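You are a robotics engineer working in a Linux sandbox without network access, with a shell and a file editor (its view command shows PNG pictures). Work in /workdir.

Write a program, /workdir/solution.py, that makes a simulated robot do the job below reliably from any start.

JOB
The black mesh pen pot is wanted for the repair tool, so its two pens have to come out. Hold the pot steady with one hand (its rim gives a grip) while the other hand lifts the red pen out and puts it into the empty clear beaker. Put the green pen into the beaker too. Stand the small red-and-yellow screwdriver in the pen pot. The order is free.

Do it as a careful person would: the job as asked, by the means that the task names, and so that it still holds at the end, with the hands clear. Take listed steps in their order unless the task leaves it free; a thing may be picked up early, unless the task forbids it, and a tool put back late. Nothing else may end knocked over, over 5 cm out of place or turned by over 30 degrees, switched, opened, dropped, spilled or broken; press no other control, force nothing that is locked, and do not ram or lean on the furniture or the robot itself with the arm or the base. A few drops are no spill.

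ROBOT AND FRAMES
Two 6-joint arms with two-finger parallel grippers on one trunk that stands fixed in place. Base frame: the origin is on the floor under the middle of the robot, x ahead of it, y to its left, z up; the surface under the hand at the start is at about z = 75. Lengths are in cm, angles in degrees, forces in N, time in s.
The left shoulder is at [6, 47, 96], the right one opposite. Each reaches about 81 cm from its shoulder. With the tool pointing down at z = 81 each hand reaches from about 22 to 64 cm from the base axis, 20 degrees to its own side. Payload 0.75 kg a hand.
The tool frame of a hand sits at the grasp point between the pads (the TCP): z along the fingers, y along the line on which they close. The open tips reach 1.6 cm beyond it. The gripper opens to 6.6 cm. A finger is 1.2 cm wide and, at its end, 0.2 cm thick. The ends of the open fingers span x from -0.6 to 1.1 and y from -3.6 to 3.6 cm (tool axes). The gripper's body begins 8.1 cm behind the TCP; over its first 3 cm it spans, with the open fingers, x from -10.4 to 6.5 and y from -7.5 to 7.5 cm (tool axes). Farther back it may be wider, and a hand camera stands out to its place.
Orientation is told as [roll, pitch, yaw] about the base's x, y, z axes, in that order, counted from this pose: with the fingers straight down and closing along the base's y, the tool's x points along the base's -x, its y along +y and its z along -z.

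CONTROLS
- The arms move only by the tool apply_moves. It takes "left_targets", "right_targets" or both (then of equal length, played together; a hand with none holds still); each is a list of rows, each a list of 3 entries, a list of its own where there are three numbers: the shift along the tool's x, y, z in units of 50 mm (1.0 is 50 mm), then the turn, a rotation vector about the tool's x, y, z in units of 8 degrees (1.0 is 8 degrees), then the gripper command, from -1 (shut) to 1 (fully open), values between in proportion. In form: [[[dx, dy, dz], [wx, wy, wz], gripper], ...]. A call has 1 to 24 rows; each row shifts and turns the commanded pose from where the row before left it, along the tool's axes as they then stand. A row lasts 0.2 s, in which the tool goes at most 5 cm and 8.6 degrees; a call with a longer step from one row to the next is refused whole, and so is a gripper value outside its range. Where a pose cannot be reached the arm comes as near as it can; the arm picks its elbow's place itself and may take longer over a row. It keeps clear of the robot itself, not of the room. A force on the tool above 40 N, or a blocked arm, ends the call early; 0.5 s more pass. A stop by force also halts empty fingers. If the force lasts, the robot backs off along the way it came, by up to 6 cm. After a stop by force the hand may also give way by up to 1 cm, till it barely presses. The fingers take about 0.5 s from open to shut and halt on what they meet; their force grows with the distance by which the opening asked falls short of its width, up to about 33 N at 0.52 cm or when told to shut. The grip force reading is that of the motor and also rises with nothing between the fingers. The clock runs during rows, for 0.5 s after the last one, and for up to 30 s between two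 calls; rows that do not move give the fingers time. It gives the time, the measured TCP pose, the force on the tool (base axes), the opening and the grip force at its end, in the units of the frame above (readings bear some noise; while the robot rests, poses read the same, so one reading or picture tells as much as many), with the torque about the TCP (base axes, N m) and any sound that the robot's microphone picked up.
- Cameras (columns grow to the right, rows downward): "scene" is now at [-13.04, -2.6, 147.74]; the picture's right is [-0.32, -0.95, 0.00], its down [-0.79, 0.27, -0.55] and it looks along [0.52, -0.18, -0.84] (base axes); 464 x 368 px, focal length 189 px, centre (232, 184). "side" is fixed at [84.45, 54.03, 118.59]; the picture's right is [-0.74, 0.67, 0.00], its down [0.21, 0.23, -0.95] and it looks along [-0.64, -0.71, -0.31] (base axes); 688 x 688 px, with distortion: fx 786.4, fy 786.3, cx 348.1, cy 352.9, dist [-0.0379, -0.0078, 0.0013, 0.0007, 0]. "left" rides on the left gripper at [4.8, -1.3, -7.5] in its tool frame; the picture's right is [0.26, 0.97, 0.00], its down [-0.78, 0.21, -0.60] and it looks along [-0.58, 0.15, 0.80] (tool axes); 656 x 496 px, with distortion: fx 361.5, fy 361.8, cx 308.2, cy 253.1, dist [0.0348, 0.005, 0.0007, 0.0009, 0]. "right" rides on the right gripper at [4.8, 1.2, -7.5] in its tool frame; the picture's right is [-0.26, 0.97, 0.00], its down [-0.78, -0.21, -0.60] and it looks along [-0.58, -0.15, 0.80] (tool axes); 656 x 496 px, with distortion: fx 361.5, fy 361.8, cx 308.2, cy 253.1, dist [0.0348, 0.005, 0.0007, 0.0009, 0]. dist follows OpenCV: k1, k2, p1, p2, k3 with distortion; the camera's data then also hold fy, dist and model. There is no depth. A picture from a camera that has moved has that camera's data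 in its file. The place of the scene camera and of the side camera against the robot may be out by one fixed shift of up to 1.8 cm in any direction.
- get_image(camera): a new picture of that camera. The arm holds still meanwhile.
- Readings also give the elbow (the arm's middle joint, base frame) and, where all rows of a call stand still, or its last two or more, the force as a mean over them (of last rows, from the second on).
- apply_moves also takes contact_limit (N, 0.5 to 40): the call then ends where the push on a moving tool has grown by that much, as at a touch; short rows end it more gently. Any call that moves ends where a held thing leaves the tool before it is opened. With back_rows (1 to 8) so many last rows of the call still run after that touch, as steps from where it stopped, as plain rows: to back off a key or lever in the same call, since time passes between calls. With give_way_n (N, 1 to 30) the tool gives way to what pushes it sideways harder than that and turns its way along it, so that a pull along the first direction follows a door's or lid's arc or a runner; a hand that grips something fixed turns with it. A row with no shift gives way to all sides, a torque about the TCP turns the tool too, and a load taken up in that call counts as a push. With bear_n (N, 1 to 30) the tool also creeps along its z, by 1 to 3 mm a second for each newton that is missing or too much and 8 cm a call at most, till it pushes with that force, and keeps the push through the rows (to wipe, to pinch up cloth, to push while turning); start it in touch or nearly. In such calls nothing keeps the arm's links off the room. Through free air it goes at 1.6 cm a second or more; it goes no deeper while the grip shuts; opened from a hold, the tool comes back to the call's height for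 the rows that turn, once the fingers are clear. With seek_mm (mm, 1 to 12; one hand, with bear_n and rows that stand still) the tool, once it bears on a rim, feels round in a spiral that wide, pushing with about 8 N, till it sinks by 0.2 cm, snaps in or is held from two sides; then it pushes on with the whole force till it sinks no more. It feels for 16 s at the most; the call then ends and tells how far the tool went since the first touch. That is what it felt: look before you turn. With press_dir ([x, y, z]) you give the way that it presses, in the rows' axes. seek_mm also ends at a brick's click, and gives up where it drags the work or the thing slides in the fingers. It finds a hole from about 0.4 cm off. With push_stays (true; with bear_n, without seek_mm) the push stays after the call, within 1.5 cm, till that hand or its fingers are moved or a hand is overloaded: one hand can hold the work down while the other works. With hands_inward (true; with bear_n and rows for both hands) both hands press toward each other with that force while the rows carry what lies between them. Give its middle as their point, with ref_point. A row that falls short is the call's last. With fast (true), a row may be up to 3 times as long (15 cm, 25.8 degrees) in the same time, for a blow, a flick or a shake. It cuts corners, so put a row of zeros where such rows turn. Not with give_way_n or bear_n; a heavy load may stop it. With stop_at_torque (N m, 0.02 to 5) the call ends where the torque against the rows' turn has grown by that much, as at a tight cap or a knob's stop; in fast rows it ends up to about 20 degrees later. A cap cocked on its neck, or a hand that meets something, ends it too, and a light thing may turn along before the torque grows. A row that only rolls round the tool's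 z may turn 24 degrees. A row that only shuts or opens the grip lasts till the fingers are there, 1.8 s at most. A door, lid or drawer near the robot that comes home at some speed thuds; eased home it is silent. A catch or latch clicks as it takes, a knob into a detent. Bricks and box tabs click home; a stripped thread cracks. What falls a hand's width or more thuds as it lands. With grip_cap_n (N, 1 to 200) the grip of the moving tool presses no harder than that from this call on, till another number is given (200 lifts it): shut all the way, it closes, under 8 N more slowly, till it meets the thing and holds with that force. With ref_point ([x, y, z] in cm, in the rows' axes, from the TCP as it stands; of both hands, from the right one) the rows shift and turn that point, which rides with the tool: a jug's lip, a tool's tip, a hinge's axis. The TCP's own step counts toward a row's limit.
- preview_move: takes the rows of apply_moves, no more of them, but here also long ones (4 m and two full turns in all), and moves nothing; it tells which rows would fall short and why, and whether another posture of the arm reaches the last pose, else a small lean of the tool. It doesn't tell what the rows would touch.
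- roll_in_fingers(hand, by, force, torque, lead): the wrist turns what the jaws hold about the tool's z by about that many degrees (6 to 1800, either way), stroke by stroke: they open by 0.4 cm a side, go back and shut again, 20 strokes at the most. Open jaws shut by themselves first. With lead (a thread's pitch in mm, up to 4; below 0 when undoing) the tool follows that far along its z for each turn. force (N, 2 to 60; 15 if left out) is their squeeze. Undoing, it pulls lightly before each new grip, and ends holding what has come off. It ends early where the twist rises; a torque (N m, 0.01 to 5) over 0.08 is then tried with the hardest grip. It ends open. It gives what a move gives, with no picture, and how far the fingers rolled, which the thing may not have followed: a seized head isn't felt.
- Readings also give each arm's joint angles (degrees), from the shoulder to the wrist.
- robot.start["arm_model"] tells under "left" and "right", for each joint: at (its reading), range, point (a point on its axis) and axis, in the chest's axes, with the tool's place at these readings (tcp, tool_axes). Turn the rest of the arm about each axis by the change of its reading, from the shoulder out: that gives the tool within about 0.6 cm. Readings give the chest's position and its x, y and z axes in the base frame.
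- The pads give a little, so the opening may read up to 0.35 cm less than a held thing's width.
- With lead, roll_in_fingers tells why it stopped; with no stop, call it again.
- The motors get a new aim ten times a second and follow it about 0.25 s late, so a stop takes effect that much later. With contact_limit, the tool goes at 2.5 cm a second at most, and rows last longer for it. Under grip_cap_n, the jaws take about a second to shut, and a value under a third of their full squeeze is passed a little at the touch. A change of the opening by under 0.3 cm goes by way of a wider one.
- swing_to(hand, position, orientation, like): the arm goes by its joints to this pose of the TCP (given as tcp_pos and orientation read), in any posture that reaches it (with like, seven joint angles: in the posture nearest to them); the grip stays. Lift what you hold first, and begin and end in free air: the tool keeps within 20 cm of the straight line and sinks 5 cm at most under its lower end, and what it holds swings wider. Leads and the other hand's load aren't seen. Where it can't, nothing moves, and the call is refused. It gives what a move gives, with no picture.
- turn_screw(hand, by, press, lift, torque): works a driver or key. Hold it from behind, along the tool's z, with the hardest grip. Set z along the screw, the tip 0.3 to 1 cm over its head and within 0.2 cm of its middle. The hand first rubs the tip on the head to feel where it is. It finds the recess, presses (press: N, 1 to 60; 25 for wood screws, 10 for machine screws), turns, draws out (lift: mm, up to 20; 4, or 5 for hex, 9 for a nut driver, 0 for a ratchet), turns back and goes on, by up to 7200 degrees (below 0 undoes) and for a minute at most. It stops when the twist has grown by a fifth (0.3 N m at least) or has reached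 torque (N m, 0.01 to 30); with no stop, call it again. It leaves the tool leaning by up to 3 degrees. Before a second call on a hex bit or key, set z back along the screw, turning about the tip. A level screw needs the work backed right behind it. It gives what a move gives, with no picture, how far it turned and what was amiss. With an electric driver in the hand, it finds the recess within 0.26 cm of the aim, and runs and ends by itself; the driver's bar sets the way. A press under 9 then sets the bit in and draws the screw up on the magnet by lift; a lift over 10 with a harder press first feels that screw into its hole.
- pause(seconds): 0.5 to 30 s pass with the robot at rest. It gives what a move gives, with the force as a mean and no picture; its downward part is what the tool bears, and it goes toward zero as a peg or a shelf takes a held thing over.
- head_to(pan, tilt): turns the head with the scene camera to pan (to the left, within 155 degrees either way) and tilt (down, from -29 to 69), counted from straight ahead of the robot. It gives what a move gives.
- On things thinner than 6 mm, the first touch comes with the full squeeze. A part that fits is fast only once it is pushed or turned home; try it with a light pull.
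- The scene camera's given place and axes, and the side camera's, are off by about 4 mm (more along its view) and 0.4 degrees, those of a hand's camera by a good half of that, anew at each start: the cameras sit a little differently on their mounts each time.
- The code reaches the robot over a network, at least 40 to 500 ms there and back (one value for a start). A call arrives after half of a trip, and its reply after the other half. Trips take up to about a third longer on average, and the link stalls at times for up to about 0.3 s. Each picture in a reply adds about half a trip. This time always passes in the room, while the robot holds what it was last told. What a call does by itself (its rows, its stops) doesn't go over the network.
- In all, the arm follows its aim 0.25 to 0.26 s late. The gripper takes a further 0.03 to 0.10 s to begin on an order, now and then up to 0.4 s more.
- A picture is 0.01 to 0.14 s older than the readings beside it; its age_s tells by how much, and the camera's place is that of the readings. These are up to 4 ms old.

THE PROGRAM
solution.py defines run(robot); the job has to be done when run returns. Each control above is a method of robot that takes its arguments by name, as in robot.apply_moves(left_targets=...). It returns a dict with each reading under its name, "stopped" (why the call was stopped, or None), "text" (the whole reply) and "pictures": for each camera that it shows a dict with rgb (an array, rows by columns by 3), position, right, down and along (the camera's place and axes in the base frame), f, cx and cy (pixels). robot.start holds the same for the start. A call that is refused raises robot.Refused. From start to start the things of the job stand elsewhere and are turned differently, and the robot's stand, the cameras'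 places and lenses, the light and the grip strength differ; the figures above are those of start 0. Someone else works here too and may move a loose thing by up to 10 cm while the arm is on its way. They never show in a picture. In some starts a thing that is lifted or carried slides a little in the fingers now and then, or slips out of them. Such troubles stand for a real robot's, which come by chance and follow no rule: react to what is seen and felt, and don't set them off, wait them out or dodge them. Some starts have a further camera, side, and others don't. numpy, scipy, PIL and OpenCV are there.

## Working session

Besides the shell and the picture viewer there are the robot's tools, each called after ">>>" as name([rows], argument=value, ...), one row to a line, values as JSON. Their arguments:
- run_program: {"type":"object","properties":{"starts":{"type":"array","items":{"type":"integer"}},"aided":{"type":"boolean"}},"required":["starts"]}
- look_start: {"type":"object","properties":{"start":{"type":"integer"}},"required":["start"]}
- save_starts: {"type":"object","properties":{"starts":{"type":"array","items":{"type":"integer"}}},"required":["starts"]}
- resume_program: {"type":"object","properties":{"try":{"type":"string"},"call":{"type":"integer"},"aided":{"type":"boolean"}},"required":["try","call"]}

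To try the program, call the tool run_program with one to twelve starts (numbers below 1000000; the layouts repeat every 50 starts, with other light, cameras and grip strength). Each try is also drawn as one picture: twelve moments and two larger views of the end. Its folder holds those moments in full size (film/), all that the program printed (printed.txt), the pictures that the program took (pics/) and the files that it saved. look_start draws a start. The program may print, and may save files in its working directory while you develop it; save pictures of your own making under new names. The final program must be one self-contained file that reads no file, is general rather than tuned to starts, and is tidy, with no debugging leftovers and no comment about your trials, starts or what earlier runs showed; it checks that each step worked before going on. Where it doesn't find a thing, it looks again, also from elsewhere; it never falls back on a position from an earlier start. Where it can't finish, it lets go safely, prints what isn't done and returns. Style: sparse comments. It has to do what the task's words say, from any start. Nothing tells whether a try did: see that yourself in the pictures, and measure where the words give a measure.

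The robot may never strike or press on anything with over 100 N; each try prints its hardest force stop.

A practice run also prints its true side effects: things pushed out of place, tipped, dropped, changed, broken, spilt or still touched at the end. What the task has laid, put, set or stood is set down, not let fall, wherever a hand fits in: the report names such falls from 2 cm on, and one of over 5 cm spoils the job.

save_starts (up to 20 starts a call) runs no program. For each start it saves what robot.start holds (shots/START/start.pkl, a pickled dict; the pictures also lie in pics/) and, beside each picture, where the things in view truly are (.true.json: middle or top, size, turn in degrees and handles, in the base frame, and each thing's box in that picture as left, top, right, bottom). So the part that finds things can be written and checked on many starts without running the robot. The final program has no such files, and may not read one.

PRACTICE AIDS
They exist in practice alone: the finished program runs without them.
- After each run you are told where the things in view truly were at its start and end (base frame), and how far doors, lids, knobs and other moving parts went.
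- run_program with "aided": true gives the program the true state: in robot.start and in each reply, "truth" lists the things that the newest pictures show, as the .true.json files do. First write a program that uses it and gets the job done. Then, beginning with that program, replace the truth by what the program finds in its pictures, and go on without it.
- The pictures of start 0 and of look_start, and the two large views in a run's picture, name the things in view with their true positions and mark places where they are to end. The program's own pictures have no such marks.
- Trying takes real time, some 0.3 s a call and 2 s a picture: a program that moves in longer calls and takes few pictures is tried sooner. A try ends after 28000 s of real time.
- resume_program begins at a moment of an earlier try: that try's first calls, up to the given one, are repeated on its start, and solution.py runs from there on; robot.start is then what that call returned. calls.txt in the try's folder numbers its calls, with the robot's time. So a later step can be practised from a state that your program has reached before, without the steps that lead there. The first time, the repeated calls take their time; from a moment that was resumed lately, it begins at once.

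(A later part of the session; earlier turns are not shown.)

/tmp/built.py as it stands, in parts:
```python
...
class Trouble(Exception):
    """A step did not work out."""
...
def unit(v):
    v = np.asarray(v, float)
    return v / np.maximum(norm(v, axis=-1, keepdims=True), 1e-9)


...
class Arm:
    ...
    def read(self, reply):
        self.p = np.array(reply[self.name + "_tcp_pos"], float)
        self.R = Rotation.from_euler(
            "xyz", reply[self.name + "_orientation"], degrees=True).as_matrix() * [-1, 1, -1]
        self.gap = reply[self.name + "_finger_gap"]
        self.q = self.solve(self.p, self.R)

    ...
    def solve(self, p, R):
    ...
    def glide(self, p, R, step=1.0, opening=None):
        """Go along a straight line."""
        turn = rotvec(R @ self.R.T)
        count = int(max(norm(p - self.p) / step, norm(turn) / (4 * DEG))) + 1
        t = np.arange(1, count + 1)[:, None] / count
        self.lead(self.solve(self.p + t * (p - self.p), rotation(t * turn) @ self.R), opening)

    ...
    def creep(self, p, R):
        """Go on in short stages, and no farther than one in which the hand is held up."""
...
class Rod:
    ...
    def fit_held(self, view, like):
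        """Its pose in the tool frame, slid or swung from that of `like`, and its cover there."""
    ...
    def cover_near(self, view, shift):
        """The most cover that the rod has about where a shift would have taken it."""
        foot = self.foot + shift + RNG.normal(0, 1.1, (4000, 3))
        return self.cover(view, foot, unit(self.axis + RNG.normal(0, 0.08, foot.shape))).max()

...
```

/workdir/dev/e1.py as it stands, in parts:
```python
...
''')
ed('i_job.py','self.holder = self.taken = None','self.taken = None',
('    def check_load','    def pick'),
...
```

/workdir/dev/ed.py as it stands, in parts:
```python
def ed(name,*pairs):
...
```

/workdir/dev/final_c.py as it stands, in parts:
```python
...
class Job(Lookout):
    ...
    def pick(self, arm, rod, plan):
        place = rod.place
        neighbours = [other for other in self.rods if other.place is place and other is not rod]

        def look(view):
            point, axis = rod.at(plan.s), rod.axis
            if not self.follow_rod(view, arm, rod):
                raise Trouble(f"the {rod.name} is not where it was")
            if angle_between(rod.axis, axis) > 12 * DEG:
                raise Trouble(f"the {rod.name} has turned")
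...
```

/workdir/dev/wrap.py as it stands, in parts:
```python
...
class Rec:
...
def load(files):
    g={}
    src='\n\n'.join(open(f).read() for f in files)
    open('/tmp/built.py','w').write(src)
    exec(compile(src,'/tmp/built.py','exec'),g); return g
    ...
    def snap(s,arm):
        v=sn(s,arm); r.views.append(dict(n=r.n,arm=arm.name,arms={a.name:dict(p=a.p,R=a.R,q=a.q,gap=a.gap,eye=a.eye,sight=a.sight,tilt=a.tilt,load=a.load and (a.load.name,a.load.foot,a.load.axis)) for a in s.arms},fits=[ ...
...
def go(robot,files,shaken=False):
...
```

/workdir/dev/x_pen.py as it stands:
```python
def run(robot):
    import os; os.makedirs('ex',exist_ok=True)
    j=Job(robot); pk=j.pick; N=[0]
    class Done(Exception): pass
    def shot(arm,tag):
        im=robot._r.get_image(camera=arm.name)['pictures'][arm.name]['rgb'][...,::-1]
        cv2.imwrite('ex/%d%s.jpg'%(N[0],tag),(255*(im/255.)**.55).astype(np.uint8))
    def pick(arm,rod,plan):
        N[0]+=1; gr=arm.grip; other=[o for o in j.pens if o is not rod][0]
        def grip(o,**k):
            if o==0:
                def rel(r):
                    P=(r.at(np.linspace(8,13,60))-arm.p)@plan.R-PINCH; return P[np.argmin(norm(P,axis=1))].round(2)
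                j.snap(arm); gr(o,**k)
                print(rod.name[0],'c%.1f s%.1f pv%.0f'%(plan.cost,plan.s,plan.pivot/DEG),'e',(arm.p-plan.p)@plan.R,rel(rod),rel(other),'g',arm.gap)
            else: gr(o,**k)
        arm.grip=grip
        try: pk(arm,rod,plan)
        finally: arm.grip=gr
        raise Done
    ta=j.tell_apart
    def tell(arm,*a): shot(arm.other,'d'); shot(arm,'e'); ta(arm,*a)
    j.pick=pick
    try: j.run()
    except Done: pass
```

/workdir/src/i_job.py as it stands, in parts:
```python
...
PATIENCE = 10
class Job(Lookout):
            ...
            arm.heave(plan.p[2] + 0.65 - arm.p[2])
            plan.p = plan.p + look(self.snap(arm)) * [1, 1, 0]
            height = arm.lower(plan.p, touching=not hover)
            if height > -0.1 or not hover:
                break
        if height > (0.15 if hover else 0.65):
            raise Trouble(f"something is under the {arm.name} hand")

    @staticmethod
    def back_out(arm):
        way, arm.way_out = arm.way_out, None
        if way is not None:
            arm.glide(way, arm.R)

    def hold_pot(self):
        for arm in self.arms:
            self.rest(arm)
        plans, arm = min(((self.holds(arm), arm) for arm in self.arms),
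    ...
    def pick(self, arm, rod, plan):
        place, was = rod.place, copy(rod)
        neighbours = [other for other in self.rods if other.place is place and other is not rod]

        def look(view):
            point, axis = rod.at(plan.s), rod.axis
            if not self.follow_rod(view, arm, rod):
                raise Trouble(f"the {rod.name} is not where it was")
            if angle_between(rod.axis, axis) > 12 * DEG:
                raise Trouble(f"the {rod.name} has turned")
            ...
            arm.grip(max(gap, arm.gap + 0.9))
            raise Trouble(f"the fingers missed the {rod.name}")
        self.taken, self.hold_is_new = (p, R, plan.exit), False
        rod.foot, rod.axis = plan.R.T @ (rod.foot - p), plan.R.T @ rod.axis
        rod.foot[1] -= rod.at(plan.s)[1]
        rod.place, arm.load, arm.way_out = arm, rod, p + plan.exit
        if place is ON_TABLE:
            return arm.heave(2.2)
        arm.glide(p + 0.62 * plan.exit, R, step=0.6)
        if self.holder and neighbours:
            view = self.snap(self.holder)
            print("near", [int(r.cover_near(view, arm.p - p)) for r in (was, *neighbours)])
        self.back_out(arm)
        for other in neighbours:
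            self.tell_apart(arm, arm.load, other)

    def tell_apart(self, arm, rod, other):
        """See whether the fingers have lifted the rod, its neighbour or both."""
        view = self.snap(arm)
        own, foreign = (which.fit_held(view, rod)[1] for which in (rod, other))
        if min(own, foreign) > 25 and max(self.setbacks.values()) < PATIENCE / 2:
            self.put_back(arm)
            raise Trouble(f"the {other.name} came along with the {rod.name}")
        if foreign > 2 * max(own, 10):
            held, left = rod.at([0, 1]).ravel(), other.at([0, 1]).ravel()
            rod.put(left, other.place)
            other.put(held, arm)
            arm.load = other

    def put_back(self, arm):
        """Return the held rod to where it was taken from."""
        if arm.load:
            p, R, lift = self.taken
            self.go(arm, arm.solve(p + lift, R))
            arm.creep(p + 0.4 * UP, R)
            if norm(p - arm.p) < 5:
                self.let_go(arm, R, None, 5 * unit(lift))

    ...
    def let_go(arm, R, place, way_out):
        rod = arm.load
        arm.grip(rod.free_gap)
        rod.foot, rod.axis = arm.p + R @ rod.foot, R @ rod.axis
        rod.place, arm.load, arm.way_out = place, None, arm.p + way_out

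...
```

View /workdir/runs/064_start323/ovl/054.jpg

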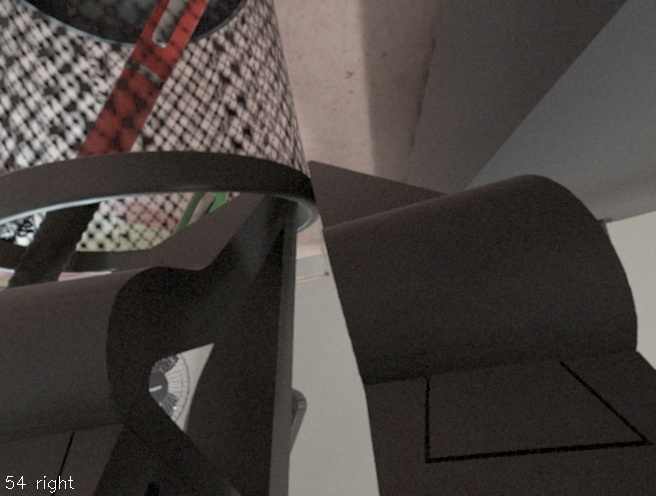

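```bash
cd /workdir; cat src/b_arm.py; cat dev/wrap.py; cat dev/ed.py
```

```text
# ---------------------------------------------------------------- arms

# Spheres (x, y, z, radius) in the tool frame: camera housing, hand camera, wrist and rail.
HAND_BODY = np.array(
    [[x, y, z, 1.9] for x, z in ((-9.2, -11.2), (-7.2, -12.2)) for y in (-1, 1)]
    + [[-4.7, 0, -12.8, 1.7], [5.3, -1.3, -8.1, 1.1], [5.3, 1.3, -8.1, 1.1]]
    + [[-0.4, 0, -12, 3.2], [0, 0, -16, 3.2], [0, 0, -20, 3.6]]
    + [[0, y, -9.2, 2.0] for y in np.linspace(-6.1, 6.1, 6)]
    + [[x, y, -10.2, 1.3] for x in (-2, 2) for y in (-3, 3)])
FINGER = np.array([
    [0.3, 0.2, 1.1, 0.65], [0.2, 0.4, 0.1, 0.85], [0.1, 0.8, -1.2, 1.15], [-0.9, 1.3, -2.8, 1.1],
    [0.8, 1.3, -2.8, 1.1], [-1.4, 1.7, -4.8, 1.5], [1.4, 1.7, -4.8, 1.5], [0, 1.7, -6.8, 2.1]])
FOREARM, HOUSING, FINGERS_AND_LOAD = slice(0, 7), slice(11, 15), slice(11 + len(HAND_BODY), None)
TIP, PINCH = np.array([0.3, 0.0, 1.67]), np.array([0.3, 0.0, 1.22])
# How far friction lets each joint trail its command, and what each cm of outreach adds.
PLAY = np.array([0.03, 0.3, 0.3, 0.2, 0.2, 0.1]) * DEG
PLAY_PER_CM = np.array([0, 0.016, 0, 0, 0, 0]) * DEG
EFFORT = np.array([1, 1, 1, 0.6, 0.5, 0.35])


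def finger_frame(p, R, gap, points):
    """How far points lie beyond the fingers' edges, their pads and their tips."""
    x, y, z = np.moveaxis((points - p[..., None, :]) @ R - TIP, -1, 0)
    return 0.96 * np.maximum(x - 0.5 + 0.21 * z, -x - 0.5 + 0.35 * z), abs(y) - gap / 2, z


def finger_room(p, R, gap, spheres):
    """Clearance between the two wedge-shaped fingers and some spheres."""
    x, y, z = finger_frame(p, R, gap, spheres[:, :3])
    through = np.maximum(-0.097 * z - y, 0.93 * (y - 0.27 + 0.4 * z))
    return (outside(outside(x, through), z) - spheres[:, 3]).min(-1)


def bite(p, R, gap, points):
    """How deep the best placed of some points lies in the space that the fingers close on."""
    x, y, z = finger_frame(p, R, gap, points)
    return -outside(outside(x, y - 0.13), z).min(-1)


class Arm:
    """Kinematics, shape and motion of one arm."""

    def __init__(self, robot, name):
        self.robot, self.name = robot, name
        model = robot.start["arm_model"][name]
        points = np.array(model["point"])
        self.shoulder = points[1] + robot.start["chest position"]
        self.limits = np.delete(model["range"], 2, 0) * DEG
        self.limits[4, 0] = 10 * DEG
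        self.upper, self.fore = norm(points[3] - points[1]), norm(points[5] - points[3])
        self.length = norm(model["tcp"] - points[5])
        waist = np.sign(model["axis"][0][2]) * model["at"][0] * DEG
        out, _, up = about(2, -waist) @ (points[3] - points[1])
        self.crook = np.arctan2(out, up) - model["at"][1] * DEG
        self.read(robot.start)
        self.command = self.p, self.R
        self.slack = np.zeros(6)
        self.tilt = np.zeros(3)
        self.opening = FULL_GAP
        self.other = self.load = self.way_out = None
        self.eye = self.sight = None

    def read(self, reply):
        self.p = np.array(reply[self.name + "_tcp_pos"], float)
        self.R = Rotation.from_euler(
            "xyz", reply[self.name + "_orientation"], degrees=True).as_matrix() * [-1, 1, -1]
        self.gap = reply[self.name + "_finger_gap"]
        self.q = self.solve(self.p, self.R)

    def forward(self, q):
        """TCP, tool axes, elbow and wrist at joint angles q."""
        q = np.moveaxis(q, -1, 0)
        elbow = self.shoulder + self.upper * heading(q[0], q[1] + self.crook)
        wrist = elbow + self.fore * heading(q[0], q[1] + q[2])
        R = about(2, q[0]) @ about(1, q[1] + q[2]) @ about(2, q[3])
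        R = R @ about(1, q[4]) @ about(2, q[5])
        return wrist + self.length * R[..., 2], R, elbow, wrist

    def solve(self, p, R):
        w = p - self.length * R[..., 2] - self.shoulder
        cosine = (dot(w, w) - self.upper ** 2 - self.fore ** 2) / (2 * self.upper * self.fore)
        bend = np.arccos(np.clip(cosine, -1, 1))
        waist = np.arctan2(w[..., 1], w[..., 0])
        lift = np.arctan2(norm(w[..., :2], axis=-1), w[..., 2]) - np.arctan2(
            self.fore * np.sin(bend), self.upper + self.fore * np.cos(bend))
        M = inverse(about(2, waist) @ about(1, lift + bend)) @ R
        return np.stack([waist, lift - self.crook, bend + self.crook,
                         np.arctan2(M[..., 1, 2], M[..., 0, 2]),
                         np.arccos(np.clip(M[..., 2, 2], -1, 1)),
                         np.arctan2(M[..., 2, 1], -M[..., 2, 0])], -1)

    def leeway(self, q):
        """How far the posture is from a joint's end, a straight wrist or full stretch."""
        ends = np.minimum(q - self.limits[:, 0], self.limits[:, 1] - q).min(-1) - 6 * DEG
        return np.minimum(ends, (q[..., 2] - self.crook - 18 * DEG) / 2)

    def spheres(self, q, gap=None):
        """Centres and radii: links, body of the hand, fingers, load."""
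        p, R, elbow, wrist = self.forward(q)
        finger = FINGER + [0, (self.gap if gap is None else gap) / 2, 0, 0]
        load = [self.load.spheres()] if self.load else []
        local = np.vstack([HAND_BODY, finger, finger * [1, -1, 1, 1]] + load)
        hand = p[..., None, :] + local[:, :3] @ inverse(R)
        t = np.linspace(0.15, 1, 7)[:, None]
        fore = wrist[..., None, :] * (1 - t) + elbow[..., None, :] * t
        upper = elbow[..., None, :] * (1 - t[::2]) + self.shoulder * t[::2]
        return np.concatenate([fore, upper, hand], -2), np.r_[[3.8] * 7, [5] * 4, local[:, 3]]

    def send(self, poses, opening=None, rest=2, **options):
        """Lead the commanded pose through the poses."""
        self.opening = self.opening if opening is None else opening
        grip = float(np.clip(2 * self.opening / FULL_GAP - 1, -1, 1))
        rows, (p0, R0) = [], self.command
        for p, R in poses + [poses[-1] if poses else self.command] * rest:
            shift, turn = (p - p0) / 5, rotvec(R0.T @ R) / (8 * DEG)
            count = int(max(norm(shift), norm(turn)) / 0.95) + 1
            for axes in R0 @ rotation(np.outer(np.arange(count) / count, turn * 8 * DEG)):
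                rows.append([(shift @ axes / count).tolist(), (turn / count).tolist(), grip])
            p0, R0 = p, R
        for first in range(0, len(rows), 24):
            targets = {self.name + "_targets": rows[first:first + 24]}
            reply = self.robot.apply_moves(**targets, **options)
            self.read(reply)
            if reply["stopped"] or "out of reach" in reply["text"]:
                for arm in (self, self.other):
                    arm.read(reply)
                    arm.command, arm.slack = (arm.p, arm.R), np.zeros(6)
                raise Trouble(f"the {self.name} arm stopped: {reply['stopped'] or 'out of reach'}")
        self.command = p0, R0

    def lead(self, postures, opening=None):
        """Go through postures, aiming past each by the joints' play."""
        bias = self.solve(*self.command) - self.q - self.slack
        # The waist bears no weight and makes up most of its lag by itself.
        bias[0] *= 0.4
        aims, last = [], self.q
        for q in postures:
            moving = abs(q - last) > np.where((q - last) * self.slack > 0, 1e-6, 0.08 * DEG)
            play = PLAY + PLAY_PER_CM * norm((self.forward(q)[3] - self.shoulder)[:2])
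            self.slack = np.where(moving, np.sign(q - last) * play, self.slack)
            last = np.where(moving, q, last)
            aims.append(last + bias + self.slack)
        self.send(list(zip(*self.forward(np.array(aims))[:2])), opening)

    def follow(self, corners, opening=None):
        """Go straight in joint space from one posture to the next."""
        postures, q = [], self.q
        for goal in corners:
            p, R = self.forward(np.linspace(q, goal, 21))[:2]
            shift = norm(np.diff(p, axis=0), axis=1).max() / (2.0 if self.load else 3.0)
            turn = max(norm(rotvec(inverse(R[:-1]) @ R[1:]), axis=1).max(), max(abs(goal - q)) / 20)
            # Near full stretch, the joints' friction reads as a large force.
            stretched = min(q[2], goal[2]) - self.crook < 32 * DEG
            count = int(20 * max(shift, turn / (5.5 * DEG)) * (1 + stretched)) + 1
            postures += list(np.linspace(q, goal, count + 1)[1:])
            q = goal
        self.lead(postures, opening)

    def glide(self, p, R, step=1.0, opening=None):
        """Go along a straight line."""
        turn = rotvec(R @ self.R.T)
        count = int(max(norm(p - self.p) / step, norm(turn) / (4 * DEG))) + 1
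        t = np.arange(1, count + 1)[:, None] / count
        self.lead(self.solve(self.p + t * (p - self.p), rotation(t * turn) @ self.R), opening)

    def settle(self, p, R):
        for _ in range(3):
            if norm(p - self.p) > 0.19:
                self.glide(p, R)

    def creep(self, p, R):
        """Go on in short stages, and no farther than one in which the hand is held up."""
        # In the first stage, joints that reverse take up their play.
        way, allowance = p - self.p, 0.25
        for point in np.linspace(self.p, p, int(norm(way) / 0.85) + 2)[1:]:
            self.glide(point, R, step=0.35)
            if (point - self.p) @ unit(way) > (0.65 if self.load else 0.45) + allowance:
                break
            allowance = 0

    def raised(self, q, height):
        """The posture in which the shoulder alone has raised the hand."""
        return q - np.eye(6)[1] * height / norm((self.forward(q)[0] - self.shoulder)[:2])

    def heave(self, height, swing=0):
        """Move slowly by the shoulder alone, so that no other joint's play comes in."""
        goal = self.raised(self.q, height) + np.eye(6)[0] * swing
        self.lead(np.linspace(self.q, goal, int(abs(height) / 0.15) + 2)[1:])

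    def lower(self, goal, touching):
        """Sink in ever smaller steps unless held up; returns the height left over the goal."""
        lag, across = 0, self.R[:, 1]
        while (height := self.p[2] - goal[2]) > 0.08 and lag < 0.8:
            before, step = self.p[2], max(height - 0.6, height / 3, 0.07)
            end = self.forward(self.raised(self.q, -height))[0]
            sweep = np.cross(UP, end - self.shoulder)
            self.heave(-step, dot(goal - end, across) * dot(sweep, across) / dot(sweep, sweep))
            sunk = before - self.p[2]
            lag = max(lag + step - sunk, 0)
            if touching and sunk < 0.04 and (lag > 0.4 or height < 0.25):
                break
        return self.p[2] - goal[2]

    def grip(self, opening, force=200):
        self.send([], opening, rest=6, grip_cap_n=force)
import pickle,glob,traceback,time,os
import numpy as np
class Rec:
    def __init__(s,robot):
        s._r=robot; s.start=robot.start; s.Refused=robot.Refused; s.log=[]; s.last=robot.start; s.n=0; s.views=[]
    def note(s,**k): s.log.append(('note',k,None))
    def __getattr__(s,n):
        def f(**k):
            o=getattr(s._r,n)(**k); s.log.append((n,k,o)); s.n+=1
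            if n!='get_image': s.last=o
            ex=[l for l in o['text'].split('\n') if any(w in l for w in('reach','sound','heard','slip','left the'))]
            if o['stopped'] or ex: s.say('  [call',s.n,n,o['stopped'],ex,']')
            return o
        return f
    def say(s,*a): print(s.n,*a,file=open('trace.txt','a'))
def load(files):
    g={}
    src='\n\n'.join(open(f).read() for f in files)
    open('/tmp/built.py','w').write(src)
    exec(compile(src,'/tmp/built.py','exec'),g); return g
def spy(g,r):
    import cv2
    np.set_printoptions(precision=2,suppress=True,linewidth=200); os.makedirs('ovl',exist_ok=True)
    def pr(*a): r.say('PRINT',*a); print(r.n,' '.join(map(str,a))[:110])
    g['print']=pr; g['say']=r.say
    def draw(view,uv,col,txt):
        if not hasattr(view,'im'): view.im=(255*(view.picture['rgb'][...,::-1]/255.)**.65).astype(np.uint8).copy(); view.k=0; view.n=r.n
        for u in uv: cv2.circle(view.im,np.round(np.clip(u,-999,999)*16).astype(int).tolist(),12,col,-1,cv2.LINE_AA,4)
        cv2.putText(view.im,f'{view.n} {txt}',(4,488-20*view.k),0,.55,col,1); view.k+=1; cv2.imwrite(f'ovl/{view.n:03d}.jpg',view.im)
    sn=g['Job'].snap
    def snap(s,arm):
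        v=sn(s,arm); r.views.append(dict(n=r.n,arm=arm.name,arms={a.name:dict(p=a.p,R=a.R,q=a.q,gap=a.gap,eye=a.eye,sight=a.sight,tilt=a.tilt,load=a.load and (a.load.name,a.load.foot,a.load.axis)) for a in s.arms},fits=[])); v.rec=r.views[-1]; draw(v,[],(255,255,255),arm.name); return v
    g['Job'].snap=snap
    V,R=g['Vessel'],g['Rod']; vf,rf=V.fit,R.fit
    def vfit(s,view,prior,cov,guesses=None):
        o=vf(s,view,prior,cov,guesses)+(s.quality,); x=o[0]; r.say('   ',s.name,'wide' if guesses is not None else '','q',np.round(o[2:],2),'of %d'%(s.foot is not None and s.shown(view,x[3:])),x[:3],'d',x[:3]-prior[:3],'tilt',np.degrees(x[3:]).round(1))
        view.rec['fits'].append((s.name,)+tuple(o)); u,_,c=s.outline(view,x); draw(view,u[c>=0],(0,255,0) if o[2]>.5 else (0,0,255),f'{s.name} {o[2]:.2f}'); return o[:2]
    def rfit(s,view,guesses,spread,tilt,*a):
        x,q=rf(s,view,guesses,spread,tilt,*a); r.say('   ',s.name,'q',round(q,2),x[:3],g['unit'](x[3:]-x[:3]))
        view.rec['fits'].append((s.name,x,tilt,q)); draw(view,s.outline(view,x,tilt)[0],(255,255,0) if q>.45 else (255,0,255),f'{s.name} {q:.2f}'); return x,q
    V.fit,R.fit=vfit,rfit
    fh=R.fit_held
    def hfit(s,view,like):
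        x,q=fh(s,view,like); a=g['unit'](x[3:]-x[:3]); r.say('    held',s.name,'cover %.0f s %.1f pv %.0f'%(q,(g['PINCH']-x[:3])@a,np.degrees(np.arctan2(-a[0],-a[2]))))
        if q>10: draw(view,s.outline(view,(view.p+x.reshape(2,3)@view.R.T).ravel(),np.zeros(3))[0],(255,255,0),f'held {s.name} {q:.0f}')
        return x,q
    R.fit_held=hfit
    tk=g['track']
    def track(view,rods,tilt,spread):
        a=rods[0].at(11.5); q=tk(view,rods,tilt,spread); r.say('    track',len(rods),rods[0].name,'q',round(q,2),'tool shift',(rods[0].at(11.5)-a)@view.R)
        if spread<.2: x=rods[0].at([0,11]).ravel(); view.rec['fits'].append((rods[0].name,x,tilt,q)); draw(view,rods[0].outline(view,x,tilt)[0],(255,255,0),f'track {q:.2f}')
        return q
    g['track']=track
    def wrapm(C,n,after=None):
        f=getattr(C,n)
        def w(s,*a,**k):
            if not after: r.say(n,*[getattr(x,'name',None) or (hasattr(x,'cost') and 'cost %.1f'%x.cost+(' s %.1f pivot %.0f'%(x.s,np.degrees(x.pivot)) if hasattr(x,'pivot') else '')) or '' for x in a])
            o=f(s,*a,**k)
            if after: after(s,*a,**k)
            return o
        setattr(C,n,w)
    for n in 'find_vessel find_rod look_into hold_pot release_pot pick stand close_in sink_onto put_back sort_out'.split():
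        if hasattr(g['Job'],n): wrapm(g['Job'],n)
    wrapm(g['Arm'],'glide',lambda s,p,R,*a,**k:r.say('      glide',s.name,p,'err',s.p-p,'F',r.last[s.name+'_ft_force'],'gap',s.gap))
    wrapm(g['Arm'],'heave',lambda s,h,*a,**k:r.say('      heave',s.name,round(h,2),s.p,'gap',s.gap))
    wrapm(g['Arm'],'grip',lambda s,o,*a,**k:r.say('      grip',s.name,o,'gap',s.gap,r.last[s.name+'_grasp_force']))
def disturb(g,r):
    J=g['Job']; done=set(); rng=np.random.default_rng(int(1e4*abs(r.start['left_tcp_pos'][2]+r.start['right_tcp_pos'][0])))
    def shift(s,th):
        for _ in range(99):
            d=g['heading'](rng.uniform(0,6.3))*rng.uniform(3,9.5)
            if th is s.driver or (22<th.foot[0]+d[0]<38 and all(np.linalg.norm(th.foot+d-v.foot)>10 for v in s.vessels if v is not th)): break
        for x in [th]+s.contents(th): x.foot=x.foot+d
        g['print']('SHIFT',th.name,d[:2].round(1))
    ins=J.inspect
    def inspect(s,arm,*a,**k):
        if getattr(s,'fake',0): s.fake=0; return s.snap(arm)
        return ins(s,arm,*a,**k)
    J.inspect=inspect
    def hook(n,which):
        f=getattr(J,n)
        def w(s,*a):
            th=which(s,*a)
            if th and (n,th.name) not in done: done.add((n,th.name)); shift(s,th); s.fake=th is not s.driver
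            try: return f(s,*a)
            finally: s.fake=0
        setattr(J,n,w)
    hook('hold_pot',lambda s:s.pot); hook('stand',lambda s,a:s.goals[a.load]); hook('take',lambda s,a,rods:rods[0] is s.driver and s.driver)
def go(robot,files,shaken=False):
    g=load(files); r=Rec(robot); spy(g,r)
    if shaken: disturb(g,r)
    try: g['run'](r)
    except Exception as e: r.say(traceback.format_exc()); print('CRASH',repr(e))
    finally:
        for n,k,o in r.log:
            if o and n=='get_image':
                o.pop('text',None)
                for p in o['pictures'].values(): p.pop('rgb')
        pickle.dump(r.views,open('views.pkl','wb')); pickle.dump((robot.start,r.log),open('log.pkl','wb'))
def ed(name,*pairs):
    p='/workdir/src/'+name; s=open(p).read()
    for a,b in zip(pairs[::2],pairs[1::2]):
        if isinstance(a,tuple):
            i=s.index(a[0]); j=s.index(a[1],i+1); s=s[:i]+b+s[j:]
        else:
            assert s.count(a)==1,(name,s.count(a),a); s=s.replace(a,b)
    open(p,'w').write(s)
```

```bash
cd /workdir/dev; python - <<'E'
from ed import ed
ed('i_job.py',
"place, was = rod.place, copy(rod)","place = rod.place",
("        arm.glide(p + 0.62 * plan.exit, R, step=0.6)\n","        if foreign > 2 * max(own, 10):"),
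'''        if self.holder and neighbours:
            # A second pen in the fingers may hide behind the first; the other hand sees both.
            arm.glide(p + 0.62 * plan.exit, R, step=0.6)
            view, other = self.snap(self.holder), neighbours[0]
            if other.cover_near(view, arm.p - p) > other.cover_near(view, 0):
                self.start_over(arm, other)
        self.back_out(arm)
        for other in neighbours:
            self.tell_apart(arm, arm.load, other)

    def start_over(self, arm, other):
        if max(self.setbacks.values()) < PATIENCE - 3:
            name = arm.load.name
            self.put_back(arm)
            raise Trouble(f"the {other.name} came along with the {name}")

    def tell_apart(self, arm, rod, other):
        """See whether the fingers have lifted the rod, its neighbour or both."""
        view = self.snap(arm)
        own, foreign = (which.fit_held(view, rod)[1] for which in (rod, other))
        if min(own, foreign) > 25:
            self.start_over(arm, other)
''',
"""            self.go(arm, arm.solve(p + lift, R))
""","""            if arm.way_out is None:
                self.go(arm, arm.solve(p + lift, R))
""")
s=open('wrap.py').read()
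s=s.replace("    tk=g['track']\n","""    cn=R.cover_near
    def near(s,view,shift):
        c=cn(s,view,shift); g['print']('near',s.name[0],'lifted' if np.any(shift) else 'stays',int(c)); return c
    R.cover_near=near
    tk=g['track']
""")
open('wrap.py','w').write(s)
E
grep -n "way_out" ../src/*.py
```

```text
../src/b_arm.py:60:        self.other = self.load = self.way_out = None
../src/i_job.py:28:            arm.way_out = plan.p + plan.entry
../src/i_job.py:68:        way, arm.way_out = arm.way_out, None
../src/i_job.py:102:            if self.room(arm, arm.solve(arm.way_out, arm.R), RIM_GAP, close=True) < 0.5:
../src/i_job.py:150:        rod.place, arm.load, arm.way_out = arm, rod, p + plan.exit
../src/i_job.py:185:            if arm.way_out is None:
../src/i_job.py:192:    def let_go(arm, R, place, way_out):
../src/i_job.py:196:        rod.place, arm.load, arm.way_out = place, None, arm.p + way_out
```

```bash
cd /workdir/dev; python - <<'E'
from ed import ed
ed('i_job.py',
"""            name = arm.load.name
            self.put_back(arm)
""","""            name = arm.load.name
            self.undo_lift(arm)
""",
("    def put_back(self, arm):","    @staticmethod\n    def let_go"),
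'''    def undo_lift(self, arm):
        p, R, lift = self.taken
        arm.creep(p + 0.4 * UP, R)
        if norm(p - arm.p) < 5:
            self.let_go(arm, R, None, 5 * unit(lift))

    def put_back(self, arm):
        """Return the held rod to where it was taken from."""
        if arm.load:
            p, R, lift = self.taken
            self.go(arm, arm.solve(p + lift, R))
            self.undo_lift(arm)

''')
E
cd ..; cp dev/sol_pen.py solution.py; cat dev/sol_dev.py
```

```text
import sys,glob; sys.path.insert(0,'/workdir/dev')
import wrap
def run(robot):
    wrap.go(robot,sorted(glob.glob('/workdir/src/*.py')))
```

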